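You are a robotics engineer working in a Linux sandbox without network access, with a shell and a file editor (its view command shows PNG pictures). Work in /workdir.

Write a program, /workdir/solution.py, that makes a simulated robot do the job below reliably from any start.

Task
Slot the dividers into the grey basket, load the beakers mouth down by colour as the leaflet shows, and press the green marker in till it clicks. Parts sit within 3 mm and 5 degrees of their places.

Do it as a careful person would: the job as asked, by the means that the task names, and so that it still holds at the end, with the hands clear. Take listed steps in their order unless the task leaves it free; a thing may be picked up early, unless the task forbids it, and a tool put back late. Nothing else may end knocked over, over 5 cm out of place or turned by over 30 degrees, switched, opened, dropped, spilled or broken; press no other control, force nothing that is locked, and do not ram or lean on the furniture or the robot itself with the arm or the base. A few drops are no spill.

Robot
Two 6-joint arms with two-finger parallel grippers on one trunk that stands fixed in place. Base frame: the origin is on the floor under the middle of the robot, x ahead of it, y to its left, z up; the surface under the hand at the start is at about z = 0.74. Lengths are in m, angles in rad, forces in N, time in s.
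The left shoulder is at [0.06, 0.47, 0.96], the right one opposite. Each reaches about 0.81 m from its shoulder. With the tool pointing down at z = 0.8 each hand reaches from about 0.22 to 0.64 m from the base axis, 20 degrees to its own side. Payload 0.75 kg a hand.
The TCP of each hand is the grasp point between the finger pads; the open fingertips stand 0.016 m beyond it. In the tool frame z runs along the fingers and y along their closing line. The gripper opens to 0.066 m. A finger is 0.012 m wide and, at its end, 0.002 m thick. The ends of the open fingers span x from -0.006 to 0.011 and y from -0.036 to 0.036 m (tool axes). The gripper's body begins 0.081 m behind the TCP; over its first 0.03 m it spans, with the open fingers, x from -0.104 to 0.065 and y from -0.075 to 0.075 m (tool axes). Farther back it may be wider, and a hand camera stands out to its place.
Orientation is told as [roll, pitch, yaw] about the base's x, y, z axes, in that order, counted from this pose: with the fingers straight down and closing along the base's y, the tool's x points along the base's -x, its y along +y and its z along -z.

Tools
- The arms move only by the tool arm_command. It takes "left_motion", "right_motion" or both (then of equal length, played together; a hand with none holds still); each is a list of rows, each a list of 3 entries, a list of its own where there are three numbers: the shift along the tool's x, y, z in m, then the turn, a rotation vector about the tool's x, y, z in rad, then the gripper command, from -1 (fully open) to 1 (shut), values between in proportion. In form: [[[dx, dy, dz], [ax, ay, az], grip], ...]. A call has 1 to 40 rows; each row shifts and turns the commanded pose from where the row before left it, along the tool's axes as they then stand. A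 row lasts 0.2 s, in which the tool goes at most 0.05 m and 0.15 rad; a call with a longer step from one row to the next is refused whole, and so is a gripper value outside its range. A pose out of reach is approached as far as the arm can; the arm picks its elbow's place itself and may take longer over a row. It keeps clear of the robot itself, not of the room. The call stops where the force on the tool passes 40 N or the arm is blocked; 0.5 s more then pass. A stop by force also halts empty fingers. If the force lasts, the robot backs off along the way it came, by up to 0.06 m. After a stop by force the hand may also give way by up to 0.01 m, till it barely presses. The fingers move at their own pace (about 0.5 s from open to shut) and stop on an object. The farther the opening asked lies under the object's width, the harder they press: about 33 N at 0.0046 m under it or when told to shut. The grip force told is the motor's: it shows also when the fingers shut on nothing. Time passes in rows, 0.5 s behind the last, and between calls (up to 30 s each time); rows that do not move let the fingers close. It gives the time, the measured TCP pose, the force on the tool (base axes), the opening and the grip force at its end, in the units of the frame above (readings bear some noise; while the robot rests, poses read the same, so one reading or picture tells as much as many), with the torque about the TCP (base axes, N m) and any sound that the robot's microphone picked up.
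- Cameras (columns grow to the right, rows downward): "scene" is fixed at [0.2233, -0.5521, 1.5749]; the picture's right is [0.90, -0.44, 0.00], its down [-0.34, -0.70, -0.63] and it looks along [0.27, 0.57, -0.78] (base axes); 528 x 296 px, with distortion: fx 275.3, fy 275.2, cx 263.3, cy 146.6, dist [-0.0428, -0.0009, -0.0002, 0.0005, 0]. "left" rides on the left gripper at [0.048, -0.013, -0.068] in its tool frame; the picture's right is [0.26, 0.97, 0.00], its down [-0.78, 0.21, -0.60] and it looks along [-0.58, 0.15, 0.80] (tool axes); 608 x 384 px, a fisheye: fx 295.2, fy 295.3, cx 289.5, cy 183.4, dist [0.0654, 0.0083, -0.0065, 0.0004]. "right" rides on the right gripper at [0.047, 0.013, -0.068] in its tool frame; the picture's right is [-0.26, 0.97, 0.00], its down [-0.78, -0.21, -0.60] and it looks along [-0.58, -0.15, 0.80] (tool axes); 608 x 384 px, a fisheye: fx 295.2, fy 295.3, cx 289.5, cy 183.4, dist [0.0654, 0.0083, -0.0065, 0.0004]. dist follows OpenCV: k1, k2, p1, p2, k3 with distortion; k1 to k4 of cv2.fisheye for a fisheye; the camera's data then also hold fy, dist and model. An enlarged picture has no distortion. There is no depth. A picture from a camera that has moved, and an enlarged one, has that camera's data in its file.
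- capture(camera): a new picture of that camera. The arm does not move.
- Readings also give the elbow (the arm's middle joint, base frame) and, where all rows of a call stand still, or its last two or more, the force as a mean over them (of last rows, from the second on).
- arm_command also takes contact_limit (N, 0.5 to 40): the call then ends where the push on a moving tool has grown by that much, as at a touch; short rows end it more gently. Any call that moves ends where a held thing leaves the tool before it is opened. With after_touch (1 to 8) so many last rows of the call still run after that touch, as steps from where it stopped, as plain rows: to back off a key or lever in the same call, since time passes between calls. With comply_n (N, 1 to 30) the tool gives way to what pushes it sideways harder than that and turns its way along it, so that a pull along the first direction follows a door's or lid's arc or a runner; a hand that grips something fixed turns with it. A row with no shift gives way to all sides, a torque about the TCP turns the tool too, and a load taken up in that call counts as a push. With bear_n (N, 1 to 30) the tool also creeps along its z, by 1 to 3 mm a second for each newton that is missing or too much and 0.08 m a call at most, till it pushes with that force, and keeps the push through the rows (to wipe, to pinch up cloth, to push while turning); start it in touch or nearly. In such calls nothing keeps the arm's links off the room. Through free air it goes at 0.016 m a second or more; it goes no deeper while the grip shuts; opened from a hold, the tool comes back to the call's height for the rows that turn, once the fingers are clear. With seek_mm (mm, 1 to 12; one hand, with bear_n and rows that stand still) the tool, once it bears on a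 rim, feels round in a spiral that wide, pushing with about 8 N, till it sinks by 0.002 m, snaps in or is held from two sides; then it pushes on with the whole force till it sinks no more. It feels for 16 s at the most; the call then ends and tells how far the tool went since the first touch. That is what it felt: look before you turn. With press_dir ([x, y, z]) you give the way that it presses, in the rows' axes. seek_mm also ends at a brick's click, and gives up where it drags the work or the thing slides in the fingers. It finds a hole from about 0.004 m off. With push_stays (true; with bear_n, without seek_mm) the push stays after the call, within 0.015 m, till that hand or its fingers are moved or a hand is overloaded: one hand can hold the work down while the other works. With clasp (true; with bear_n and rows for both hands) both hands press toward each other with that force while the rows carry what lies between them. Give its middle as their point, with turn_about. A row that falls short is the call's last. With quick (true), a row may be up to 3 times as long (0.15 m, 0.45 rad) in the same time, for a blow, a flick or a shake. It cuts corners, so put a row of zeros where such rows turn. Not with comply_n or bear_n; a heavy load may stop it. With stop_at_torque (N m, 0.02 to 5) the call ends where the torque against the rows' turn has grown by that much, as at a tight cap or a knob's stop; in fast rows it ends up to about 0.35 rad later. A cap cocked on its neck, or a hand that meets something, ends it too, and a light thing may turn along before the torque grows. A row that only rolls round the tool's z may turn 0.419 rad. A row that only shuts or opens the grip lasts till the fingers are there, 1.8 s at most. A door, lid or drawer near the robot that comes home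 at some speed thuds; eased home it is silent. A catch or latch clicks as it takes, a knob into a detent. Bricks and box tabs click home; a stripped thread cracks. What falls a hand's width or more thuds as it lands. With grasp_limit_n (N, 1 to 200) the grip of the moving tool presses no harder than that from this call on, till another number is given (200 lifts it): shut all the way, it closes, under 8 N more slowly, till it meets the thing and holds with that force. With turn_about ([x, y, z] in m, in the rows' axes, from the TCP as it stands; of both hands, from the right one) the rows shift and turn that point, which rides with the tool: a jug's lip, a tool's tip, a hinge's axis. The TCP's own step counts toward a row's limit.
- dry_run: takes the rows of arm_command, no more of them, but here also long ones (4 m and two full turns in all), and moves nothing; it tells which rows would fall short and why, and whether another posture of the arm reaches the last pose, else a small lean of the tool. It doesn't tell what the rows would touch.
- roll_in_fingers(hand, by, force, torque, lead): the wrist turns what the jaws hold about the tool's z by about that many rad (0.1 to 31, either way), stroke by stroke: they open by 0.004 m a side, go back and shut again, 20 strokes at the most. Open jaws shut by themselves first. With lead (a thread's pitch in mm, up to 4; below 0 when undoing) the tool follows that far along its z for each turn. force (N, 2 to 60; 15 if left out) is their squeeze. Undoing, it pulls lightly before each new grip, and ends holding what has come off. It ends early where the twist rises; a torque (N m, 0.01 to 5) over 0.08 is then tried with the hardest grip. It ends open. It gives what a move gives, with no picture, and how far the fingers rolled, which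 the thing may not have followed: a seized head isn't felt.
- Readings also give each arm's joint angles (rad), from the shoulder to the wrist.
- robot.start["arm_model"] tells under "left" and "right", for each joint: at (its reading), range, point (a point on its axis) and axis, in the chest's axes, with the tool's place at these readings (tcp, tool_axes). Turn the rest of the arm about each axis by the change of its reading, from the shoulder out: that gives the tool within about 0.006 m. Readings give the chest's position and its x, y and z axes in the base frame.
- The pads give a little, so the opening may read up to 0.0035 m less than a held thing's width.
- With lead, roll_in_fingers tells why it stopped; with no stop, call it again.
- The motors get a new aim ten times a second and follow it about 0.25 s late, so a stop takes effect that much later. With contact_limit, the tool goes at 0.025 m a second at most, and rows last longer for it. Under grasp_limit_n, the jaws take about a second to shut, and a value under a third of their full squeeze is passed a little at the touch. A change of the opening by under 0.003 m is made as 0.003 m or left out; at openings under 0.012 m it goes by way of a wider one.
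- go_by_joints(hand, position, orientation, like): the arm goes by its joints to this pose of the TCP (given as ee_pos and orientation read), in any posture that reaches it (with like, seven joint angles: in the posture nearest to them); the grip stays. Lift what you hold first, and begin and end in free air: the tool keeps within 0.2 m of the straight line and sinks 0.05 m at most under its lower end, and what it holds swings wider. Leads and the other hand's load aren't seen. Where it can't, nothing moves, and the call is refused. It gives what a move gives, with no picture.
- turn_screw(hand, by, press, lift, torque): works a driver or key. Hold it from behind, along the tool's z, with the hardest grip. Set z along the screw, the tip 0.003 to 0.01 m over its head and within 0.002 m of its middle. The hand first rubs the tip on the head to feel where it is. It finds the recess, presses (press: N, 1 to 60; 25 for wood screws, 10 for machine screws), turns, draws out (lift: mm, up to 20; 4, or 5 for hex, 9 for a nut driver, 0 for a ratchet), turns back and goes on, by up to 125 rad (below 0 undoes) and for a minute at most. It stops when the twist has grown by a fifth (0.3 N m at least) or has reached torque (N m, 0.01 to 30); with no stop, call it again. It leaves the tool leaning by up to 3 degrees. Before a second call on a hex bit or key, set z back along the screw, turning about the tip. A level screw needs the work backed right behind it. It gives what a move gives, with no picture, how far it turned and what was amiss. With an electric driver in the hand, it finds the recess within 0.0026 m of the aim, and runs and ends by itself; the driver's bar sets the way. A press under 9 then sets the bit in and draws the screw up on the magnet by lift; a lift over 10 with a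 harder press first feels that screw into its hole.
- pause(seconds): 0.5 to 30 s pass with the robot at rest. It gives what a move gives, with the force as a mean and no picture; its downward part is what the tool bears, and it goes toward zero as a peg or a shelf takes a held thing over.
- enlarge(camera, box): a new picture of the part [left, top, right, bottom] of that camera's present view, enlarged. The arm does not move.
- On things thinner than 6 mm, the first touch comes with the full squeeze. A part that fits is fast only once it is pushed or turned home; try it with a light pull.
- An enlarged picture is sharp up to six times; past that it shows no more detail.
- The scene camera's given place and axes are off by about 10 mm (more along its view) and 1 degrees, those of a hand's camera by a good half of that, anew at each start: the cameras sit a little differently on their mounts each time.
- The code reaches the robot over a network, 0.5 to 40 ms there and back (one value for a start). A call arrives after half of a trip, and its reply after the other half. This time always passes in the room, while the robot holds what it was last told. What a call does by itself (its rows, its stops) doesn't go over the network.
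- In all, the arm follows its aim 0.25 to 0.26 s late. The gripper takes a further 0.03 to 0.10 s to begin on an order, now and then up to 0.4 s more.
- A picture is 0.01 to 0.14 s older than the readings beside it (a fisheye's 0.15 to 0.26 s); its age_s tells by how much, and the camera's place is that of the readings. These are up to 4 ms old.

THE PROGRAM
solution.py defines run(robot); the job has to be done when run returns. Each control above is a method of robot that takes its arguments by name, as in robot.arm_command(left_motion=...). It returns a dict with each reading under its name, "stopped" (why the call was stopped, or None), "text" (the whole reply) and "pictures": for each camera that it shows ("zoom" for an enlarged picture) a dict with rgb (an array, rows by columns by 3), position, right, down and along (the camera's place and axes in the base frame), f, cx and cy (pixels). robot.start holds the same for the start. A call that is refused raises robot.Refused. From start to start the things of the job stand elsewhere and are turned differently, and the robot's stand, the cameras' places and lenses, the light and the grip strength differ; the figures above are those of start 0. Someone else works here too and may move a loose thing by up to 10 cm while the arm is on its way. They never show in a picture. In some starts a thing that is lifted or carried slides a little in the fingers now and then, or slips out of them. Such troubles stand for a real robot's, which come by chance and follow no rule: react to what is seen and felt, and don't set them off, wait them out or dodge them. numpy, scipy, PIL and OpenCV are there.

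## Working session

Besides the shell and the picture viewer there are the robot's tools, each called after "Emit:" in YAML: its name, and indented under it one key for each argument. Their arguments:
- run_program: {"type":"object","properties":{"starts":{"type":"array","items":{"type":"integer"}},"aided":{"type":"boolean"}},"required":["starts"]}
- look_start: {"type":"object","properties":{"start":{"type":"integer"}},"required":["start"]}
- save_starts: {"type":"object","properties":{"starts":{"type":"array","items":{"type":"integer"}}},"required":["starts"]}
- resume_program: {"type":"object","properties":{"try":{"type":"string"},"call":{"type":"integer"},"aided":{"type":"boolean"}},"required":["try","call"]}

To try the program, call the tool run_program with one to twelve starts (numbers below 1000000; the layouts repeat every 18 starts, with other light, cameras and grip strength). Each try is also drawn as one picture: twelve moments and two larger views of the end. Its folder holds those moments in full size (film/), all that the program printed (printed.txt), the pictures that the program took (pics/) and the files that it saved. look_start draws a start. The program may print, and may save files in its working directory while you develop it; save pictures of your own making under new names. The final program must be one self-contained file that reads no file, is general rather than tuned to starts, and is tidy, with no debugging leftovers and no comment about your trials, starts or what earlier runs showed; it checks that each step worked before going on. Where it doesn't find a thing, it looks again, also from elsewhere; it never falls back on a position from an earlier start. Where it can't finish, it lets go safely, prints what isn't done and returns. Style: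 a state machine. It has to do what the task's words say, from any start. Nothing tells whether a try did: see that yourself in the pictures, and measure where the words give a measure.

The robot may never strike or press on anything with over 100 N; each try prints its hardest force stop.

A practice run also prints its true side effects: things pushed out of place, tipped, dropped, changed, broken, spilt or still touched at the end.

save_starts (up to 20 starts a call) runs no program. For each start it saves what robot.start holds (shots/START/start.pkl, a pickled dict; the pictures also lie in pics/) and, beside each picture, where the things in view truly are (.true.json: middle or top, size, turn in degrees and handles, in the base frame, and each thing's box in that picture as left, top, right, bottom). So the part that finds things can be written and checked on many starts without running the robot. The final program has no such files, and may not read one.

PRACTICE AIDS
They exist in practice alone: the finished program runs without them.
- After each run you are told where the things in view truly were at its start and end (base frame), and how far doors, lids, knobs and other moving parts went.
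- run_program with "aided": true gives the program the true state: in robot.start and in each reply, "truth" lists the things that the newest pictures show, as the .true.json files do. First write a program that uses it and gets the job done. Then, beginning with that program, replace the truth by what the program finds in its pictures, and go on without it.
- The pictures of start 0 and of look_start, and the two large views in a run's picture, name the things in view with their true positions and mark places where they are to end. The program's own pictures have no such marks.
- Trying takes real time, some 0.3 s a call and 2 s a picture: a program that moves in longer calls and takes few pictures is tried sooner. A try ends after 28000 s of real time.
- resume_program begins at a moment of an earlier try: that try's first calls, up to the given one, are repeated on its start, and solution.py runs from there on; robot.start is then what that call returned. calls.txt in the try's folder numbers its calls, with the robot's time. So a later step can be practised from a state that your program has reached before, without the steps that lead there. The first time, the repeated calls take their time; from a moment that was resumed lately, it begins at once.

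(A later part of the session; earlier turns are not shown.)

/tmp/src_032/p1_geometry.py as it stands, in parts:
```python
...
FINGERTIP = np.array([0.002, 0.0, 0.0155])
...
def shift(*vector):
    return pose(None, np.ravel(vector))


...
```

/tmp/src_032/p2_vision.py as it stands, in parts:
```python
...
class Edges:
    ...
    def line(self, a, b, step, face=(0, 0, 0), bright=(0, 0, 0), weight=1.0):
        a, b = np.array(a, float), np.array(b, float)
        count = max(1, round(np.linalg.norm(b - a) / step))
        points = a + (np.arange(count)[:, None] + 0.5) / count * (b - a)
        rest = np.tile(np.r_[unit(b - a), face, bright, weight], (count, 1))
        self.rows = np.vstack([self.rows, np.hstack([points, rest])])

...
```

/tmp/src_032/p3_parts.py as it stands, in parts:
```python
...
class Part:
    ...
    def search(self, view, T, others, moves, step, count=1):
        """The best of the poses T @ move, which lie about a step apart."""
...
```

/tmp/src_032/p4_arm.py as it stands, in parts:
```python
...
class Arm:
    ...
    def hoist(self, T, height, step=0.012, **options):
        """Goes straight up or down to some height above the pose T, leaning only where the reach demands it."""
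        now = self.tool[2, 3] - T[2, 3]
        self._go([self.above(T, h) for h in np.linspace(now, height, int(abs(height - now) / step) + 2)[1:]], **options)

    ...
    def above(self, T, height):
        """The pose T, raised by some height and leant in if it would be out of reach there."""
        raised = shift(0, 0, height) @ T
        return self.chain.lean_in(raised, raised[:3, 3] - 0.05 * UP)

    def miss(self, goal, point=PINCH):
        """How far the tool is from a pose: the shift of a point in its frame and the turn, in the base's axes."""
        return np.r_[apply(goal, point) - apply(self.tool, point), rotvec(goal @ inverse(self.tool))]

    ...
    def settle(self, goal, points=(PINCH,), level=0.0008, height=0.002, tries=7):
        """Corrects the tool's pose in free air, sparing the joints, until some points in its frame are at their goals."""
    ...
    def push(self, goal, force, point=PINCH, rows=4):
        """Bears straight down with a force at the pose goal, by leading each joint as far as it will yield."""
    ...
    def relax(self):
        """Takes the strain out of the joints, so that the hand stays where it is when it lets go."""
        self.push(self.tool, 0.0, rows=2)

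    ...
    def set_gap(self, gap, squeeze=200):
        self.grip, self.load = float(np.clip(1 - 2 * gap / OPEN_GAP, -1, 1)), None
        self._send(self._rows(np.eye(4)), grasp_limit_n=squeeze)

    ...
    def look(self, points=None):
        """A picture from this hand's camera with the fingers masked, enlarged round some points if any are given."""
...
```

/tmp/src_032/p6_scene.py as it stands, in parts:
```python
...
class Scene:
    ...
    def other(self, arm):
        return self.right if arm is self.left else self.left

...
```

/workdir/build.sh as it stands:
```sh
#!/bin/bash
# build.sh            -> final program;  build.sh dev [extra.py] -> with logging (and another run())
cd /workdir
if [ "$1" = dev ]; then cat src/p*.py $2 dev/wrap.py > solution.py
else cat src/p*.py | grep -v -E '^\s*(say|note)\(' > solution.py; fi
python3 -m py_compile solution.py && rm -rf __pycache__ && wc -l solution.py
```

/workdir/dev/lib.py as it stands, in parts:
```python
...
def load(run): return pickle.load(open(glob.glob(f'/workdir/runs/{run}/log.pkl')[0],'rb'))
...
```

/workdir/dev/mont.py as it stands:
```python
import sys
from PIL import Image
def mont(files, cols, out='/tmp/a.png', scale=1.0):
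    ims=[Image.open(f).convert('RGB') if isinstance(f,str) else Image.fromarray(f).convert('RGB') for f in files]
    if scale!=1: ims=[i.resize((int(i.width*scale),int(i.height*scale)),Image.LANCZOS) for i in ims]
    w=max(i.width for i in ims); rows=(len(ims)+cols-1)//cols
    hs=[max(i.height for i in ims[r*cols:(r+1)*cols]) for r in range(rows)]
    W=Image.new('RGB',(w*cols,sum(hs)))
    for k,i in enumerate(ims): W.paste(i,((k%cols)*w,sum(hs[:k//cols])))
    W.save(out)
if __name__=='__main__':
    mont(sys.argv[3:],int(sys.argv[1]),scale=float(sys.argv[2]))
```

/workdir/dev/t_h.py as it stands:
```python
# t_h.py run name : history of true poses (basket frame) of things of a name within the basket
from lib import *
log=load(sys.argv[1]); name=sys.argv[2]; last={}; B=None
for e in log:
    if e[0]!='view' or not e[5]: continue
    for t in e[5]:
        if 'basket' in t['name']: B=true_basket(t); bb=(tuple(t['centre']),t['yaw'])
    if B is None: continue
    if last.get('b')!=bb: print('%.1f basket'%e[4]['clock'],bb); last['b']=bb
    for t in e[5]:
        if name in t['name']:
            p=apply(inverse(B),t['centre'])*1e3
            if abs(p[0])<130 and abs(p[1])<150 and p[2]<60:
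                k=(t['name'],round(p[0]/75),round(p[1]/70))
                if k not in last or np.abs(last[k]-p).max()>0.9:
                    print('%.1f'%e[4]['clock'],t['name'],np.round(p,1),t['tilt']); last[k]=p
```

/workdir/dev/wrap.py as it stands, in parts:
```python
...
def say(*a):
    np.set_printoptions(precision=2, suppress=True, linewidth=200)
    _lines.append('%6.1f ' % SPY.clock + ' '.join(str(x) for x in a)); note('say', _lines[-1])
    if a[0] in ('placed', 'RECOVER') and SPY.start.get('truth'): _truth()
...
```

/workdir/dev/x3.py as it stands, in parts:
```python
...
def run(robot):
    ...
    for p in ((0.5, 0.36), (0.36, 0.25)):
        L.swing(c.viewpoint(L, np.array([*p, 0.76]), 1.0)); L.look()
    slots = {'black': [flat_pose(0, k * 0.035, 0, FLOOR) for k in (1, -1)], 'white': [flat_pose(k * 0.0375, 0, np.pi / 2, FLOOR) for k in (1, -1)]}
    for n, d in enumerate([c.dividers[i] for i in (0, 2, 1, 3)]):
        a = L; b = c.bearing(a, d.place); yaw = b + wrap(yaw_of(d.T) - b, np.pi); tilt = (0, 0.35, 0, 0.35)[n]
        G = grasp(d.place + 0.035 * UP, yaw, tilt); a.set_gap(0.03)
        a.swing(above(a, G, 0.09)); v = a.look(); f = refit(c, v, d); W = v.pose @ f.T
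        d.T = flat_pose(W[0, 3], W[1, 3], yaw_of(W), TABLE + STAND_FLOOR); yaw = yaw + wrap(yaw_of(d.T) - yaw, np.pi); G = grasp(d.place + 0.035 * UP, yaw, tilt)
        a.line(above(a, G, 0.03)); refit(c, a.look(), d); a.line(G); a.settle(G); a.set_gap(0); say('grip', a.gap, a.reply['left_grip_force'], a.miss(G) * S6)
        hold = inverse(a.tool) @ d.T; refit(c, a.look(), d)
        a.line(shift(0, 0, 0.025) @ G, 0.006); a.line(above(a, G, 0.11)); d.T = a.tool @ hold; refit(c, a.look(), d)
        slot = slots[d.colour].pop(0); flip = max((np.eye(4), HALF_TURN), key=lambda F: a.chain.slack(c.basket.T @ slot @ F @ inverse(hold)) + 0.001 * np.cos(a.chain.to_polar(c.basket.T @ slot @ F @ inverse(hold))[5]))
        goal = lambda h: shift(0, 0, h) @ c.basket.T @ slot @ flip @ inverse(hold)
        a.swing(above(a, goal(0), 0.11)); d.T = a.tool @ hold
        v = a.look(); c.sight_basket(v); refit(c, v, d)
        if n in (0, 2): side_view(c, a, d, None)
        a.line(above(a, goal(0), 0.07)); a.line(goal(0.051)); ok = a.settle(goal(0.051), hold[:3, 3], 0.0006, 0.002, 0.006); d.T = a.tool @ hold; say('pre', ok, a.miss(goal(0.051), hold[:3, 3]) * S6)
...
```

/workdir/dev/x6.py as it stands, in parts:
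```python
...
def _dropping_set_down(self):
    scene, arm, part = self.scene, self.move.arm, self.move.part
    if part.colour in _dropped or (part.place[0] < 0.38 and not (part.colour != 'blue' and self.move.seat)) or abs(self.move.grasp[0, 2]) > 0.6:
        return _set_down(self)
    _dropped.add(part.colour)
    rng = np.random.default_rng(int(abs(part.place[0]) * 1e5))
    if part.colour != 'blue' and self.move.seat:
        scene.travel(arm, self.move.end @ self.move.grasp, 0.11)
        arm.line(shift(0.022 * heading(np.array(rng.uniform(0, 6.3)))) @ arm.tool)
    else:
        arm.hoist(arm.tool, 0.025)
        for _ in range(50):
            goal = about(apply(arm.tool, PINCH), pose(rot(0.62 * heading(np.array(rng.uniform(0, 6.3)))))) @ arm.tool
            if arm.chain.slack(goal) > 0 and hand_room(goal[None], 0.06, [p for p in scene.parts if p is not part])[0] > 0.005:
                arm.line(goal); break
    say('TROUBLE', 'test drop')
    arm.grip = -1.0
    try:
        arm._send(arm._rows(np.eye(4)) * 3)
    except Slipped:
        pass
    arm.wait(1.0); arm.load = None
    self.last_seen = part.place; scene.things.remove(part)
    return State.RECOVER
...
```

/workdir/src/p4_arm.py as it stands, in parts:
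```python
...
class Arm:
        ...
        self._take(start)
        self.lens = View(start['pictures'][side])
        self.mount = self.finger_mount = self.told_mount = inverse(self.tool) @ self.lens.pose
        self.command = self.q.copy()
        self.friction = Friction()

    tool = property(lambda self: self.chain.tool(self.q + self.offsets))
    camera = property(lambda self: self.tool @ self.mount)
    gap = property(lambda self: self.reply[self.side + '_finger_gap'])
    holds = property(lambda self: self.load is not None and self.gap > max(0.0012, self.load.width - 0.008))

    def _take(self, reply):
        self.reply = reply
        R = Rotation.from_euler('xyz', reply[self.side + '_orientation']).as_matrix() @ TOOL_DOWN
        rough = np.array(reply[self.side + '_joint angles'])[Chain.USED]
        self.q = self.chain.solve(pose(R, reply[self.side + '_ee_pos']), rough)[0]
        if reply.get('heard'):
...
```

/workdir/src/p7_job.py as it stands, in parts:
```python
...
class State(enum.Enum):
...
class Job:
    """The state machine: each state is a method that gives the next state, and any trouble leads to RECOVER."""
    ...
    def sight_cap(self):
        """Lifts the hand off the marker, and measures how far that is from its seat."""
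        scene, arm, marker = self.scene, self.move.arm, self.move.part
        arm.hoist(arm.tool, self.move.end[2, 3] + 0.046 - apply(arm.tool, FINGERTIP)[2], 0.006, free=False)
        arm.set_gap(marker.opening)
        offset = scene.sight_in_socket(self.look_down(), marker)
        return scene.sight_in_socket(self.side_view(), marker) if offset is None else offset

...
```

```bash
cd /workdir && python3 - <<'EOF'
import glob,re,collections
import numpy as np
for f in sorted(glob.glob('runs/0[23][0-9]_*/say.txt')):
    r=f.split('/')[1]
    if r[:3] not in('020','021','024','027','033'): continue
    L=open(f).read().split('\n'); cur=None; out=[]; n=collections.Counter(); k=0
    for l in L:
        m=re.search(r'move (left|right) (\w+) (beaker|divider|marker)',l)
        if m: cur=m.group(3)[0].upper() if m.group(3)!='beaker' else 'b'; first=True; n[cur]+=1;k+=1
        m=re.search(r'held \w+ ([\d.]+) (\d+) \[(.*)\]',l)
        if m and cur:
            v=np.array(m.group(3).split(),float)
            if float(m.group(1))>0.5 and (np.hypot(v[0],v[2])>4) : out.append('%s%d@%.0f(%.0f,%.0f,%.0f)'%(cur,k,float(l.split()[0]),v[0],v[2],v[4]/17.45))
        if 'has left the' in l: out.append('%s%d@%.0f OUT'%(cur,k,float(l.split()[0])))
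    if out: print(r,' '.join(out))
EOF
```

```text
020_start36 D1@223(-0,-8,-0) D1@238(-1,8,1)
020_start37 D1@261(2,5,-0) D3@644(4,-2,1)
020_start38 D2@382(-4,1,-4)
020_start39 D2@320(-1,-7,-1) D2@327(-3,6,-12) D2@357(-4,-2,0)
020_start40 b6@553(-4,-1,-1) b6@639(0,-6,-2) b6@673(1,-4,-4)
020_start42 b15@1025 OUT b17@1111(-0,-6,-0)
020_start43 D4@501(-10,2,0) D4@505(9,-1,0) D4@528(15,0,0) D4@533(-16,0,-0) D4@560(-8,2,-0) D4@569(6,-6,0) D4@668(8,1,-1) D4@672(-6,1,1) D4@698(16,2,-0) D4@702(-14,-1,0) D4@734(8,2,-1) D4@738(-6,-0,1)
020_start44 D3@398(-4,-3,-5) D3@402(1,4,-0) b12@898 OUT b16@1112(0,-5,0)
020_start45 D3@418(-8,1,-0) D3@422(9,1,0) D3@446(9,2,-0) D3@450(-8,-1,-0) D3@564(9,1,0) D3@568(-7,1,-0) D3@638(-8,2,-0) D3@643(9,-1,-0) D3@703(9,1,0) D3@708(-7,-0,-0) D3@750(8,1,-1) D3@754(-6,3,-1) D3@760(-1,-4,2) D3@839(10,2,-0) D3@843(-8,-0,-0) D3@866(9,4,-1) D3@870(-7,-1,0) D3@894(8,1,-0) D3@898(-7,0,-0) D3@914(10,2,0) D3@918(-8,-1,-0) D3@970(8,2,0) D3@974(-6,-0,-0) D3@999(9,2,0) D3@1004(-7,1,-0) D3@1008(-2,-4,1) D3@1024(9,2,0) D3@1028(-8,-0,-0) D3@1051(9,3,-1) D3@1055(-7,-1,0) D3@1131(9,4,-1) D3@1135(-7,-1,0) D3@1140(-2,-3,0) D3@1160(10,3,-1) D3@1164(-7,-1,0) D3@1185(10,2,-0) D3@1189(-8,-0,0) D3@1246(9,2,-1) D3@1250(-8,0,-0) D3@1272(10,1,-0) D3@1276(-7,-0,-0) D3@1320(-7,2,0) D3@1324(8,-1,-0) D3@1383(9,2,0) D3@1387(-7,-0,-0) D3@1416(-3,-4,1) D3@1434(9,3,-1) D3@1438(-8,1,0) D3@1464(8,2,-0) D3@1468(-7,0,-1) D3@1523(9,2,-0) D3@1528(-7,-0,0) D3@1553(9,2,-1) D3@1557(-7,1,-0) D3@1562(-2,-4,0) D3@1574(9,2,-0) D3@1579(-6,-0,-0) D3@1603(-7,1,-0) D3@1607(8,-1,0) D3@1690(-7,1,-0) D3@1694(8,-1,0) D3@1719(9,2,-1) D3@1724(-7,-0,-1) D3@1845(8,1,-1) D3@1849(-7,-1,0) D3@1871(10,4,-1) D3@1876(-7,-0,-1) D3@1897(8,2,-1) D3@1901(-7,-1,0) D3@1962(4,2,-0) D3@1990(8,2,-1) D3@1994(-7,1,1) D3@2016(10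,3,-1) D3@2021(-8,0,0) D3@2026(-2,-4,0) D3@2045(9,4,-1) D3@2049(-7,-0,-0) D3@2109(9,2,-1) D3@2113(-7,-0,-0) D3@2135(8,1,-1) D3@2139(-6,-0,-0) D3@2164(8,2,-1) D3@2168(-7,0,1) D3@2190(-8,2,0) D3@2195(8,-0,-1) D3@2277(10,2,-0) D3@2281(-7,1,0) D3@2334(9,3,-1) D3@2338(-7,-0,1) D3@2401(8,1,-0) D3@2405(-7,0,0) D3@2428(8,2,-1) D3@2432(-7,-0,-0) D3@2454(8,2,-1) D3@2458(-7,-1,-0) D3@2479(8,2,-1) D3@2483(-6,0,0) D3@2538(11,1,-0) D3@2543(-8,-1,0) D3@2565(-7,1,-0) D3@2569(8,-1,-0)
020_start47 D3@512(-1,-6,1) D3@670(-2,-5,3) b5@868(-1,-15,-0) b8@1749 OUT
021_start43 D1@287(1,7,3) D3@422(-3,-7,-0)
021_start45 D3@400(9,0,0)
021_start46 D4@465(4,2,1)
021_start47 D4@517(9,1,-0) b8@714 OUT b18@1274(-1,-5,0)
021_start48 D3@380(-1,-5,0) b7@574(-1,4,-1)
021_start50 D1@274(-0,-5,-0)
021_start52 b6@514 OUT
021_start53 b6@576(2,-20,-2) b6@578(-0,-14,-3) b8@680 OUT
024_start66 D2@306(3,3,-0) D2@336(-6,1,7) b5@555 OUT
024_start67 b16@1170 OUT b20@1386 OUT
024_start68 D2@325(5,-3,0) D2@335(-1,5,-0) D3@364(4,-1,-0) b7@626 OUT b11@828(-2,-4,-0) b12@879 OUT b22@1372(-1,-7,0)
024_start69 D4@479(-0,-5,0) b5@578(1,-7,-3)
024_start75 b15@1121 OUT
024_start76 D2@295(-1,-7,0)
024_start77 b7@662 OUT b19@1244 OUT
027_start104 D1@243(1,-5,0) D2@328(4,-9,-0) D2@337(1,14,-0) D2@348(-7,-3,0) D4@545(8,1,1) b15@1122(-1,-4,0)
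027_start110 D2@307(1,5,-0) D4@428(-1,-5,-0) b5@484 OUT
027_start113 D3@397(9,1,-0)
027_start114 b10@746 OUT
027_start116 D2@322(8,-1,-1) D2@333(13,1,2)
027_start120 D1@248(-0,-6,0) b5@539(1,-4,1) b10@827(-0,-4,-0) b17@1224 OUT
027_start124 D4@544(8,1,0)
027_start141 b14@1059(0,-7,-2)
027_start147 D2@350(4,-3,1)
033_start114 b11@778(-0,-8,0) b16@1022 OUT
033_start177 D1@225 OUT
033_start183 D2@347(2,4,0)
033_start78 D3@396(8,1,0) D4@441(-2,-4,0) b6@565(0,-4,-2) b8@681(-1,-4,0)
033_start79 D3@410(-4,1,-7) D4@506(8,-1,0) D4@519(-8,1,8)
033_start81 D3@421(7,1,0) b5@544(-0,-5,-1) b6@600(1,-14,-0) b15@1018(0,-5,2)
033_start83 D2@371(-2,-10,0) D2@375(-0,7,-2) D2@411(10,3,-13) D2@416(-8,2,2)
033_start86 D1@226(0,-4,1) b9@686 OUT
```

```bash
cd /workdir/dev && cat v.py; S=0.8 python3 v.py 033_start177 231 568 571 830 2>&1 | tail -3; python3 t_h.py 033_start177 "black divider" | head -20
```

```text
# v.py run t1 t2 ... : pictures at these times with the fits made in them
from lib import *
log=load(sys.argv[1]); V=[e for e in log if e[0]=='view']; F=fits_of(log); ims=[]
for a in sys.argv[2:]:
    t=float(a); e=min(V,key=lambda e:abs(e[4]['clock']-t)); v=view_of(e); im=bright(v.rgb,0.65).copy()
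    for f in F:
        if f[0] is e:
            p=make(f[1],f[3]); v2=v; T=inverse(f[4] if len(f)>4 else v.pose)@p.T
            for u in v.project(apply(T,p.visible(v,T,[]).point)): im[int(u[1]+.5):int(u[1]+2.5),int(u[0]+.5):int(u[0]+2.5)]=(255,0,255) if 'red' not in p.name else (0,255,255)
    cv2.putText(im,'%s %.1f'%(e[1],e[4]['clock']),(4,16),0,0.55,(0,255,0),2); ims.append(im)
mont(ims,3 if len(ims)!=4 else 2,scale=float(os.environ.get('S',0.9)))
9.3 basket ((0.532, 0.062, 0.766), 22.0)
200.8 basket ((0.499, 0.077, 0.766), 21.0)
231.4 long black divider [69. 58. 54.] 90
587.9 basket ((0.5, 0.077, 0.766), 22.0)
587.9 long black divider [71.9 58.2 54. ] 90
591.5 long black divider [72.3 59.2 54. ] 90
612.1 long black divider [71.9 58.2 54. ] 90
628.1 long black divider [75.1 58.  54. ] 90
631.8 long black divider [75.5 59.  54. ] 90
670.9 basket ((0.501, 0.077, 0.766), 22.0)
670.9 long black divider [77.1 60.5 54. ] 90
674.5 long black divider [77.  62.7 54. ] 90
707.3 long black divider [76.6 61.8 54. ] 90
780.4 basket ((0.497, 0.08, 0.766), 22.0)
780.4 long black divider [78.4 61.  54. ] 90
825.6 basket ((0.498, 0.079, 0.766), 22.0)
825.6 long black divider [ -0.1 -34.5  28. ] 0
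825.6 long black divider [77.5 61.4 54. ] 90
831.9 long black divider [ -0.4 -35.5  28. ] 0
```

View /tmp/a.png

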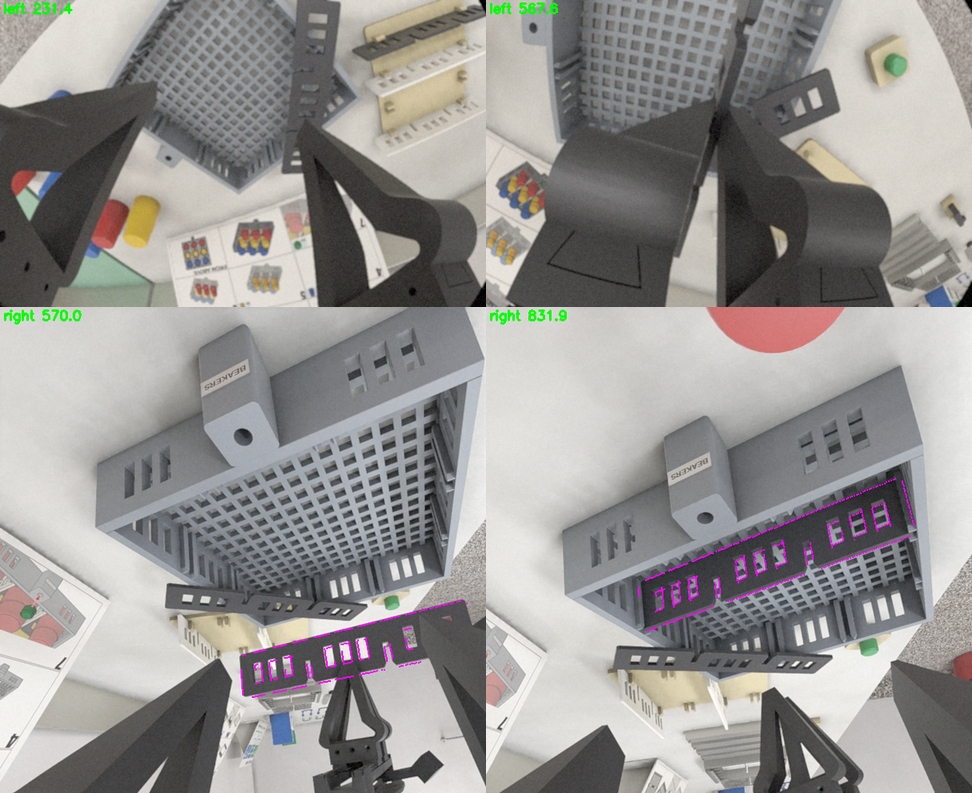

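View /workdir/runs/033_start177/film.png

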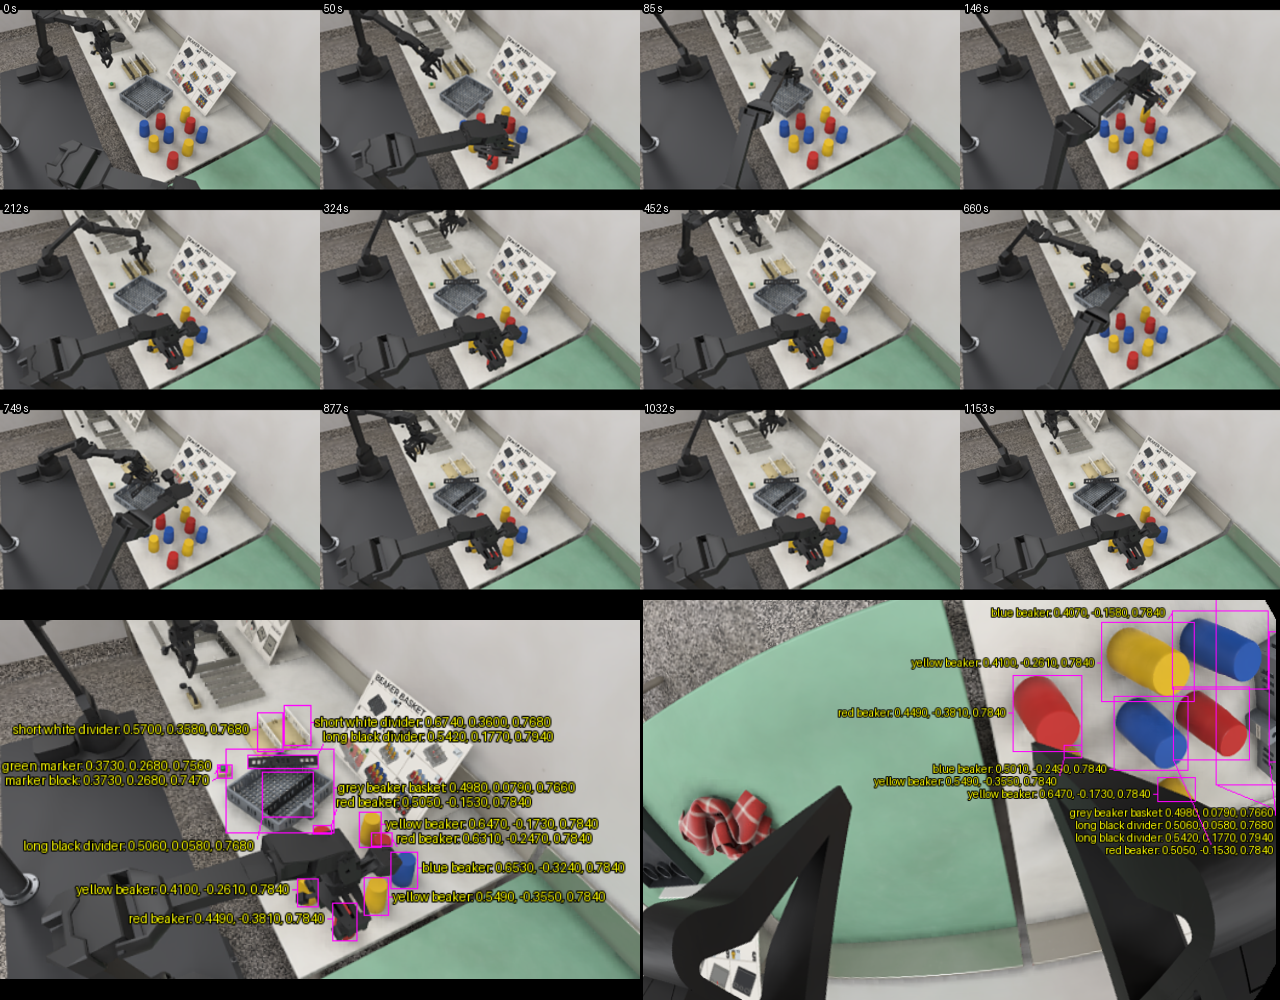

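```bash
cd /workdir/dev && cat > t_slip.py <<'EOF'
from lib import *
for f in sorted(glob.glob('/workdir/runs/0[23][0-9]_*/say.txt')):
    txt=open(f).read()
    if 'has left the' not in txt or 'test drop' in txt: continue
    r=f.split('/')[3]; log=load(r); calls=[]; 
    for e in log:
        if e[0]=='call': calls.append(e)
        if e[0]=='note' and e[1]=='say' and 'has left the' in e[2]:
            side='left' if 'left hand' in e[2] else 'right'; c=calls[-1][3]; p=calls[-2][3]
            print(r,e[2].split('the')[1][:14],'z %.3f->%.3f'%(p[side+'_ee_pos'][2],c[side+'_ee_pos'][2]),'moved %.0f'%(1e3*np.linalg.norm(np.subtract(p[side+'_ee_pos'],c[side+'_ee_pos']))),'gap %.1f->%.1f'%(p[side+'_finger_gap']*1e3,c[side+'_finger_gap']*1e3),'grip %.1f->%.1f'%(p[side+'_grip_force'],c[side+'_grip_force']),c.get('heard'),str(c['stopped'])[:40])
EOF
python3 t_slip.py
```

```text
020_start42  red beaker ha z 0.820->0.843 moved 23 gap 46.4->30.5 grip 18.0->0.0 None stopped in row 5 (left hand): the held t
020_start44  yellow beaker z 0.852->0.952 moved 101 gap 47.4->24.3 grip 18.7->0.1 None stopped in row 7 (right hand): the held 
020_start47  blue beaker h z 1.009->0.947 moved 524 gap 43.2->25.4 grip 18.6->0.2 thud stopped in row 21 (right hand): the held
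021_start47  blue beaker h z 0.857->0.943 moved 86 gap 46.9->17.5 grip 18.1->0.0 thud stopped in row 9 (left hand): the held t
021_start52  blue beaker h z 0.849->0.933 moved 84 gap 47.1->25.5 grip 18.8->0.1 None stopped in row 6 (right hand): the held 
021_start53  blue beaker h z 0.848->0.919 moved 72 gap 46.9->24.2 grip 17.9->0.1 None stopped in row 5 (right hand): the held 
024_start66  blue beaker h z 0.820->0.846 moved 26 gap 46.6->19.3 grip 16.1->0.0 None stopped in row 5 (right hand): the held 
024_start67  red beaker ha z 0.827->0.851 moved 24 gap 46.5->26.6 grip 17.9->0.1 None stopped in row 5 (right hand): the held 
024_start67  red beaker ha z 0.822->0.852 moved 30 gap 46.9->26.1 grip 18.0->0.0 None stopped in row 6 (right hand): the held 
024_start68  blue beaker h z 0.848->0.913 moved 65 gap 47.5->5.6 grip 19.2->0.1 None stopped in row 5 (left hand): the held t
024_start68  blue beaker h z 0.850->0.950 moved 100 gap 47.2->6.9 grip 18.7->0.1 thud stopped in row 7 (left hand): the held t
024_start75  red beaker ha z 0.848->0.929 moved 81 gap 47.2->19.1 grip 17.9->0.0 None stopped in row 6 (right hand): the held 
024_start77  blue beaker h z 0.845->0.918 moved 72 gap 47.0->21.2 grip 19.0->0.1 None stopped in row 6 (right hand): the held 
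024_start77  red beaker ha z 0.850->0.919 moved 69 gap 46.1->0.0 grip 17.3->2.3 None stopped in row 7 (left hand): the held t
027_start110  blue beaker h z 0.848->0.912 moved 64 gap 46.8->28.1 grip 17.8->0.6 None stopped in row 5 (right hand): the held 
027_start114  yellow beaker z 0.844->0.921 moved 77 gap 47.2->15.1 grip 19.5->0.1 None stopped in row 6 (right hand): the held 
027_start120  red beaker ha z 0.852->0.918 moved 67 gap 47.2->8.6 grip 19.6->0.1 None stopped in row 5 (left hand): the held t
033_start114  red beaker ha z 0.840->0.961 moved 120 gap 46.8->8.6 grip 20.3->0.0 None stopped in row 9 (right hand): the held 
033_start177  black divider z 0.962->0.962 moved 251 gap 2.9->0.0 grip 32.6->25.5 thud stopped in row 16 (left hand): the held 
033_start86  blue beaker h z 0.847->0.937 moved 90 gap 46.4->0.0 grip 19.3->19.1 None stopped in row 7 (right hand): the held 
```

```bash
cd /workdir && grep -H TRUTH runs/033*/say.txt | sed 's/runs\///; s/\/say.txt//'; python3 dev/sum.py 033 | grep -E "start(114|86|85|90|183) " | cut -c1-520
```

```text
033_start114:1518.4 TRUTH 0.5 0.1 0.1 0.8 1.4 2.1 1.3 1.6 1.3 0.9 1.7 1.1 0.6 0.8/3
033_start177:1153.0 TRUTH ? 0.6 ? ? ? ? ? ? ? ? ? ? ? ?
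033_start183:1452.4 TRUTH 0.9 0.6 0.8 0.7 0.8 0.7 2.0 1.1 0.9 0.9 1.6 0.5 0.3 1.1/2
033_start78:1450.8 TRUTH 1.0 1.3 1.0 0.8 0.4 2.8 2.3 0.7 1.6 0.9 1.7 0.9 1.6 1.0/3
033_start79:1610.6 TRUTH 0.3 0.5 0.7 0.7 1.6 0.7 0.5 0.3 0.9 0.9 1.1 0.9 1.9 1.2/4
033_start81:1369.8 TRUTH 1.0 1.0 0.3 0.3 0.6 1.0 0.4 0.8 1.1 1.5 0.7 1.4 1.2 0.5
033_start82:1404.6 TRUTH 1.2 0.7 1.1 0.2 1.0 1.4 1.0 0.3 1.0 1.1 1.0 1.1 0.8 1.7/4
033_start83:1541.0 TRUTH 0.8 0.5 0.8 1.4 1.4 2.5 0.7 1.1 1.3 0.7 1.4 1.4 0.4 0.8/3
033_start85:1557.8 TRUTH 0.2 0.4 0.7 1.3 2.3 1.6 1.4 0.8 0.8 1.0 0.7 1.4 0.7 1.2/3
033_start86:1473.9 TRUTH 0.5 0.2 0.9 1.0 0.9 1.0 0.2 0.8 0.7 0.4 1.1 1.0 0.2 0.6/3
033_start88:1310.1 TRUTH 0.2 0.4 0.4 0.4 1.8 1.8 0.8 1.0 1.3 0.8 1.6 0.0 1.0 1.0/2
033_start90:1379.5 TRUTH 0.7 0.3 0.9 0.3 1.3 1.5 0.2 1.9 0.7 0.8 1.5 0.6 2.6 0.5
033_start114  SC@131 KL6=0.0 KL-3=0.0 WL3=0.0 WL0=0.0 ~bR3 (478 gone blue) ~bR3 bL14=1.4 bL23=0.5 bR26=0.1 ~yR0 yL0=0.7 ~yR0 yL9=1.3 ~yR20 yL0=0.7 ~rR14 <1022 red beaker has left right hand> SC@1033 ~rR-60 ~rR-52 rL6=1.1 ~rR0 rL0=1.1 rL23=1.3 IN@1393 ML0=0.0 IN@1493 FI@1514 1518.4 TRUTH 0.5 0.1 0.1 0.8 1.4 2.1 1.3 1.6 1.3 0.9 1.7 1.1 0.6 0.8/3 1518.4 wall 965
033_start183  SC@126 BR0 KL-17=0.0 KL0=0.0 WL9=0.0 WL0=0.0 BL0 ^bR3=2.3! bL0=0.9 bR3=1.2 bR20=1.5 ^yR3=0.5! yL0=0.9 yR3=0.3 yR23=1.2 ~rR0 rL11=1.4 rR9=1.8 rR26=4.2! rL6=0.5 IN@1260 ML14=0.0 IN@1422 FI@1447 1452.4 TRUTH 0.9 0.6 0.8 0.7 0.8 0.7 2.0 1.1 0.9 0.9 1.6 0.5 0.3 1.1/2 1452.4 wall 911
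033_start85  SC@151 KL-3=0.0 KL-3=0.0 WL-3=0.0 WL0x2=0.0 ~bR6 (572 gone blue) SC@572 ~bR17 bL6=1.2 ~bR0 bL0=1.5 bL14=1.8 ~yR0 yL0=1.1 yL32=0.7 yL17=1.4 ~rR0 rL0=1.2 ~rR26 rL0=0.7 rL20=0.9 IN@1395 ML0=0.0 IN@1522 FI@1553 1557.8 TRUTH 0.2 0.4 0.7 1.3 2.3 1.6 1.4 0.8 0.8 1.0 0.7 1.4 0.7 1.2/3 1557.8 wall 998
033_start86  SC@122 BL0 KL20=0.0 KL3=0.0 WL20=0.0 WL3=0.0 ^bR0=0.6! bL14=0.5 bR29=1.1 bR14 (667 gone blue) bR14 <686 blue beaker has left right hand> SC@697 ~bR88 ~bR-52 bR14=1.1 ^yR9=1.2! yL0=1.2 yR17=1.1 yR3=0.5 rR9=1.0 rR0=0.2 rR26=1.4 IN@1269 ML0=0.0 IN@1443 FI@1469 1473.9 TRUTH 0.5 0.2 0.9 1.0 0.9 1.0 0.2 0.8 0.7 0.4 1.1 1.0 0.2 0.6/3 1473.9 wall 894
033_start90  SC@136 KL6=0.0 KL0=0.0 WL-14=0.0 WL0=0.0 ~bR0 bL0=1.3 bR32 (580 gone blue) bR32=2.2! bL29=1.5 bL29=1.7 ~yR0 yL0=1.8 yR17=0.5 yR26=1.4 rR3=1.5 rR11=2.3! rL0=0.6 rR11=2.3! rL0=0.2 IN@1230 ML0=0.0 IN@1358 FI@1374 1379.5 TRUTH 0.7 0.3 0.9 0.3 1.3 1.5 0.2 1.9 0.7 0.8 1.5 0.6 2.6 0.5 1379.5 wall 879
```

```bash
cd /workdir && sed -n 1,60p src/p1_geometry.py; grep -h TRUTH runs/02[457]*/say.txt runs/033*/say.txt | awk '{printf "%s ", $NF}'; echo; grep -h -A14 "touch" runs/033_start82/say.txt | cut -c1-160 | head -30
```

```text
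"""Slots four dividers into the basket, loads nine beakers by colour and presses the marker home.

The joint readings are only roughly right, so every grasp and every insertion is aimed with the
camera of the hand that does it: models of the parts are fitted to the edges in its pictures.
"""
import collections
import enum
import functools
import itertools

import cv2
import numpy as np
from scipy.spatial.transform import Rotation

# ----------------------------------------------------------------------------------------------
# Dimensions (m)
# ----------------------------------------------------------------------------------------------

TABLE = 0.74

# Basket frame: origin on the table under the middle of the floor, the marker's boss towards -y.
BASKET_HALF = np.array([0.1175, 0.110])
WALL = 0.007
RIM = 0.052
FLOOR = 0.006
GRID_PITCH = np.array([0.015, 0.014])
GRID_HOLE = np.array([0.0098, 0.0089])
CELL_PITCH = np.array([0.075, 0.070])
BOSS = np.array([[-0.015, -0.136, 0.0], [0.015, -0.110, RIM]])
SOCKET = np.array([0.0, -0.123, RIM])
SOCKET_RADIUS = 0.00475

# Divider frame: origin in the middle of the lower edge, x along it, z up.
DIVIDER_LENGTH = {'black': 0.219, 'white': 0.204}
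DIVIDER_PITCH = {'black': 0.075, 'white': 0.070}
DIVIDER_HEIGHT = 0.044
DIVIDER_THICKNESS = 0.004
STAND_HALF = np.array([0.085, 0.100])
STAND_PITCH = 0.052
STAND_FLOOR = 0.006

# Beaker and marker frames: origin in the middle of the mouth or of the cap's underside, z up.
BEAKER_PROFILE = ((0.02845, 0.0), (0.0256, 0.056), (0.0238, 0.072), (0.02265, 0.0865), (0.0216, 0.088))
CAP_PROFILE = ((0.011, 0.0), (0.011, 0.013), (0.009, 0.015))
PIN_LENGTH = 0.010
MARKER_STROKE = 0.006
BLOCK_HEIGHT = 0.014

# In the tool's frame: the point between the pads at which things are held, and the end of the shut fingers.
PINCH = np.array([0.0015, 0.0, 0.011])
FINGERTIP = np.array([0.002, 0.0, 0.0155])
OPEN_GAP = 0.066

UP = np.array([0.0, 0.0, 1.0])
TOOL_DOWN = np.diag([-1.0, 1.0, -1.0])
HALF_TURN = np.diag([-1.0, -1.0, 1.0, 1.0])


# ----------------------------------------------------------------------------------------------
# Rigid transforms
1.0/3 0.5/2 0.9/2 1.5/2 1.0/4 0.9/2 0.6 9.8/40 0.7 6.8/9 1.4/3 0.9 0.8/2 0.8/2 0.8/3 0.7/4 1.0 0.9/2 0.6/2 0.7 1.0/3 1.9/3 0.7/3 1.4/3 0.6/2 ? 1.7/4 0.9/2 1.0 0.5/5 0.7/3 0.5/2 0.6/2 0.7/3 0.8/3 ? 1.1/2 1.0/3 1.2/4 0.5 1.7/4 0.8/3 1.2/3 0.6/3 1.0/2 0.5 
1356.0   touch [-0.08 -0.14 -0.99  1.46  1.35 -1.82] [-0.03  0.18]
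1357.6   push 3 [ 0.02 -0.12 -1.01  2.26  0.78 -3.84] [-0.8, 0.5, 5.6]
1359.2   push 3 [ 0.04 -0.4  -1.01  2.26  0.79 -3.86] [0.4, 0.3, 5.9]
1360.7   push 6 [ 0.04 -0.72 -0.89  1.37  1.28 -3.91] [0.2, -0.8, 11.1]
1362.3   [left_ heard: snap]
1362.3   push 9 [ 0.47 -1.84  1.82 -1.51 -1.56 -4.12] [2.2, -2.1, 9.6]
1367.2   basket left 0.77 102 [-0.02  0.22 -0.21 -0.03  0.66  0.38]
1367.2   socket 0.75 171 [-0.76 -0.33  0.46]
1367.2 placed green marker [0] [-0. -0.  0.]
1367.2 CHOOSE
1367.2 basket away [-11.8  -34.68] -22.45799856981749
1367.2 INSPECT
1376.2   basket left 0.75 146 [ 0.38 -0.11 -0.37 -1.37  1.6  -2.67]
1376.2   sight red beaker 0.83 139 [1. 1.] [-0.1   0.45  0.    0.    0.   -0.  ] True
1376.2   sight yellow beaker 0.97 113 [1. 1.] [-0.52 -0.24  0.    0.    0.    0.01] True
```

```bash
cd /workdir/dev && cat t_pm.py | head -30; cat > t_mt.py <<'EOF'
from lib import *
for f in sorted(glob.glob('/workdir/runs/02[57]_*/say.txt')+glob.glob('/workdir/runs/033_*/say.txt')):
    r=f.split('/')[3]; log=load(r); out=[]; on=False; last=None
    for e in log:
        if e[0]=='note' and e[1]=='say':
            s=e[2]
            if 'PRESS' in s: on=True
            if on and 'snap' in s: out.append('SNAP')
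            if on and ' push ' in s: last=s.split('push')[1].split(']')[0].split()[:5]
            if on and 'placed' in s: out.append('|'+' '.join(last or [])+'|')
        t=e[5] if e[0]=='view' else e[2] if e[0]=='note' and e[1]=='truth' else None
        if on and t:
            m=[x for x in t if x['name']=='green marker']
            if m:
                o='%d/%d'%(m[0]['tilt'],round(m[0]['centre'][2]*1e3))
                if not out or out[-1]!=o: out.append(o)
    print(r,' '.join(out))
EOF
python3 t_mt.py
```

```text
# press stances for the final basket poses of logged runs
from lib import *
import os; os.environ['V']='1'
class A:
    holds=False; mishaps=[]
    def __init__(s,st,side): s.side=side; s.chain=Chain(st['arm_model'][side],np.array(st['chest position']))
class Sc(Scene):
    def __init__(s): s.stand=None; s.things=[]
for d in sum((sorted(glob.glob(f'/workdir/runs/{r}*')) for r in sys.argv[1:]),[]):
    log=pickle.load(open(d+'/log.pkl','rb')); st=[e for e in log if e[0]=='start'][0][1]
    e=[e for e in log if e[0]=='view'][-1]; sc=Sc(); sc.arms=sc.left,sc.right=A(st,'left'),A(st,'right'); sc.basket=Basket(e[4]['parts'][0][1])
    sc.things=[Beaker('red',sc.basket.T@s.T) for s in SEATS if 'beaker' in s.name]
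    print(d[-7:],apply(sc.basket.T,SOCKET),end=' '); m=Planner(sc).press_move(Marker(np.eye(4)))
    T=m.grasp; P=apply(T,[[0.002,0.002,0.0155],[0.002,-0.002,0.0155]]); 
print(P*1e3)
025_start109 1/800 SNAP 2/795 |9 [ 0.77 -0.83 3.48| 2/795
025_start111 1/799 SNAP 2/795 |9 [ 0.67 1.33 3.56| 2/795
025_start73 1/801 SNAP 3/795 |12 [ -0.09 -0.91 4.91| 3/795
025_start75 1/799 SNAP 4/795 |9 [ 1.27 -1.6 3.19| 4/795
025_start87 0/800 SNAP 0/794 |12 [ -0.1 -0.41 4.67| 0/794
025_start89 1/800 SNAP 2/795 |12 [ 1.19 0.79 4.01| 2/795
025_start91 1/801 SNAP 2/795 |12 [ 0.46 -0.92 5.47| 2/795
025_start92 1/799 SNAP 1/795 |12 [ 0.37 0.55 4.47| 1/795
025_start93 0/800 SNAP 3/795 |12 [ 0.7 -0.81 5.22| 3/795
025_start95 0/800 SNAP 3/795 |9 [ 1.65 0.7 3.67| 3/795
027_start104 1/799 SNAP 3/795 |15 [ 0.17 -0.87 3.27| 3/795
027_start110 1/799 SNAP 3/795 |12 [ 0.45 0.21 3.75| 3/795
027_start113 0/798 SNAP 2/795 |15 [ 1.31 -0.67 2.66| 2/795
027_start114 
027_start116 1/799 SNAP 4/795 |9 [ 1.13 -1.8 4.05| 4/795
027_start120 0/799 SNAP 2/795 |18 [ 0.66 -0.81 2.48| 2/795
027_start123 1/800 SNAP 0/794 |21 [ -0.66 -0.36 4.12| 0/794 |21 [ -0.66 -0.36 4.12| 0/794
027_start124 2/799 SNAP 5/795 |9 [ 0.41 -1.36 2.45| 5/795
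027_start127 0/799 SNAP 3/795 |12 [ 0.32 -1.24 2.64| 3/795
027_start141 0/799 SNAP 2/795 |12 [ 0.62 0.33 3.56| 2/795
027_start147 0/799 SNAP 2/795 |18 [ 0.1 0.88 1.64| 2/795 |18 [ 0.1 0.88 1.64| 2/795 |18 [ 0.1 0.88 1.64| 2/795
027_start165 1/799 SNAP 3/795 |9 [ 1.62 -1.2 4.56| 3/795 |9 [ 1.62 -1.2 4.56| 3/795 |9 [ 1.62 -1.2 4.56| 3/795 |9 [ 1.62 -1.2 4.56| 3/795
033_start114 1/800 SNAP 3/795 |12 [ 1.44 -0.02 3.93| 3/795
033_start177 
033_start183 2/800 SNAP 2/795 |12 [ 1.08 -1.04 4.97| 2/795
033_start78 1/799 SNAP 3/795 |12 [ 1.77 0.17 3.21| 3/795
033_start79 0/799 SNAP 4/795 |12 [ 1. -0.79 4.33| 4/795
033_start81 0/799 SNAP 1/795 |12 [ 0.92 -0.22 4.| 1/795
033_start82 1/798 SNAP 4/795 |9 [ 0.47 -1.84 1.82| 4/795
033_start83 1/800 SNAP 3/795 |12 [ 0.8 -1.36 3.62| 3/795
033_start85 2/799 SNAP 3/795 |18 [ 0.06 -0.77 2.18| 3/795
033_start86 0/799 SNAP 3/795 |12 [ 0.06 -1.39 1.87| 3/795
033_start88 0/800 SNAP 2/795 |12 [ 0.17 -1.85 4.99| 2/795
033_start90 1/801 SNAP 1/795 |12 [-0.27 1.06 5.88 18.39| 1/795
```

```bash
cd /workdir && cat dev/x5.py; grep -h -A9 " touch" runs/027_start124/say.txt runs/025_start75/say.txt runs/025_start87/say.txt runs/033_start81/say.txt| cut -c1-130; grep -n "JOINT_STIFFNESS =" src/*.py
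```

```text
# marker only
_empty = Job.empty_seats
Job.empty_seats = lambda self: [s for s in _empty(self) if 'marker' in s.name]
Job.inspect = lambda self: (setattr(self, 'inspected', True), State.CHOOSE)[1]
_costs = stance_costs
def stance_costs(arm, poses, gap, obstacles, spare=0.0):
    B = SCENE[0].basket.T
    if gap in (0, Marker.opening): obstacles = list(obstacles) + [Beaker('red', B @ s.T) for s in SEATS if 'beaker' in s.name]
    return _costs(arm, poses, gap, obstacles, spare)
1392.5   touch [-1.52  0.36 -0.86  1.16  5.49  2.11] [ 0.28 -0.26]
1394.0   push 3 [-0.56  0.16 -0.54  2.74  1.58  2.06] [1.9, -3.4, 8.5]
1395.6   push 3 [-0.78  0.34 -0.46  3.94  4.31  2.14] [2.8, -4.7, 9.3]
1397.1   push 6 [-0.67  0.03 -0.35  3.54  3.39  2.14] [2.5, -3.4, 11.8]
1398.7   push 9 [-1.2  -1.41  0.05  0.41  3.6   0.21] [3.4, -3.2, 14.1]
1400.2   push 9 [-1.2  -1.51  0.15  0.41  3.6   0.22] [3.3, -2.5, 14.0]
1401.8   push 9 [-0.51 -1.32  0.44 -0.92  5.24 -1.71] [3.6, -4.3, 9.8]
1403.4   push 9 [ 0.32 -1.34  1.25 -1.67  3.38 -1.69] [1.2, -1.1, 8.8]
1404.9   [left_ heard: snap]
1404.9   push 9 [ 0.41 -1.36  2.45 -3.42  4.1  -3.62] [1.8, 0.7, 10.0]
--
 281.7   touch [-0.76  0.28 -1.17  1.47  1.78  2.44] [-0.23  0.21]
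 283.2   push 3 [ 0.23 -0.51 -0.47  2.37  1.13 -1.37] [4.8, -3.9, 10.7]
 284.7   push 3 [ 1.   -1.51 -0.53 -2.3  -2.81 -0.55] [-4.9, 4.8, 2.8]
 286.2   push 3 [ 1.13 -1.56 -0.51 -4.22 -5.09 -1.67] [-4.3, 5.6, 2.8]
 287.8   push 3 [-0.56  0.3  -1.13 -5.73 -3.75 -3.01] [-6.9, 6.4, 4.7]
 289.3   push 6 [  0.02  -0.53  -0.67  -5.88 -10.15  -5.05] [-1.8, 2.9, 9.7]
 290.8   [left_ heard: snap]
 290.8   push 9 [  1.27  -1.6    3.19 -10.36 -15.53  -4.99] [2.1, -0.5, 12.4]
 295.5   basket left 0.92 224 [-0.32  0.13  0.07 -0.22 -2.48 -0.67]
 295.5   socket 0.90 195 [0.21 0.81 0.87]
--
 282.8   touch [-0.   -1.65 -1.52 -3.76 -2.14  0.54] [-0.16  0.  ]
 284.4   push 3 [  2.02   0.06  -2.33   1.48 -10.64   1.71] [-5.9, -6.6, -0.5]
 285.9   push 3 [  2.08   0.06  -2.33   1.49 -10.64   1.75] [-2.1, -3.0, 0.6]
 287.4   push 3 [  1.27   0.46  -2.63   1.62 -10.68   1.93] [-6.6, -6.2, -1.1]
 289.0   push 3 [  0.67   0.06  -3.12   1.68 -10.62   2.38] [-5.9, -7.3, 0.0]
 290.5   push 6 [  1.52   0.23  -0.59   4.16 -13.77   3.05] [-2.0, -0.7, 6.3]
 292.1   push 6 [  1.62   0.23  -0.59   4.15 -13.77   3.02] [-5.9, -6.8, 4.6]
 293.6   push 6 [  1.32  -0.07  -0.59   4.17 -13.73   3.22] [-6.7, -7.2, 6.6]
 295.2   push 6 [  0.4   -0.11  -0.71   3.54 -12.05   1.34] [-6.6, -6.0, 6.5]
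 296.7   push 9 [  1.1    0.15   3.21   5.43 -24.69   1.33] [-5.2, -4.7, 8.1]
--
1323.4   touch [ 0.25 -0.08 -0.48 -0.04 -1.22 -0.58] [ 0.12 -0.05]
1324.9   push 3 [ 0.25 -0.08 -0.48 -0.04 -1.22 -0.58] [-1.7, 1.6, 4.4]
1326.4   push 3 [ 0.14 -0.03 -0.48 -0.04 -1.22 -0.58] [-1.9, 1.5, 3.7]
1328.0   push 6 [-0.07 -0.23 -0.28 -0.04 -1.2  -0.6 ] [0.5, -0.6, 10.1]
1329.5   push 9 [-0.19 -0.46  0.33 -0.72  0.73  0.33] [2.9, -1.2, 13.6]
1331.0   [left_ heard: snap]
1331.0   push 12 [ 0.92 -0.22  4.    1.98 -1.45 -3.14] [5.2, -2.2, 14.8]
1336.0   basket left 0.91 93 [-0.43 -0.23  0.25 -0.26  1.47 -1.67]
1336.0   socket 0.84 141 [ 0.21  0.07 -0.22]
1336.0 placed green marker [0] [ 0.  0. -0.]
src/p4_arm.py:8:JOINT_STIFFNESS = np.array([43.0, 265.0, 227.0, 10.4, 37.0, 10.4])
```

```bash
cd /workdir && cat > dev/x8.py <<'EOF'


_press = Job.press
def _mt(tag):
    m = [x for x in SPY.truth or [] if x['name'] == 'green marker']
    print(tag, m and (m[0]['tilt'], m[0]['centre']))
def _press2(self):
    r = _press(self)
    scene, arm = self.scene, self.move.arm
    _mt('after click')
    for most in (14, 28):
        goal = scene.basket.T @ self.move.seat.T @ self.move.grasp
        arm.set_gap(0)
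        arm.hoist(goal, 0.005, 0.005)
        arm.settle(arm.above(goal, 0.005), [FINGERTIP], 0.0005, 0.001)
        arm.line(goal, 0.002, free=False)
        aim = goal
        for force in range(4, most + 1, 5):
            arm.push(aim, force, FINGERTIP)
            aim = shift(*(0.6 * arm.miss(goal, FINGERTIP)[:2]), 0) @ aim
        print(' ', arm.miss(goal, FINGERTIP)[:3] * 1e3, arm.reply[arm.side + '_ft_force'])
        scene.look(scene.other(arm)); _mt('  under %d' % most)
        arm.relax()
        self.sight_cap(); _mt('  after')
    return State.FINISH
Job.press = _press2
EOF
cat dev/x5.py dev/x8.py > /tmp/x58.py; ./build.sh dev /tmp/x58.py
```

```text
2967 solution.py
```

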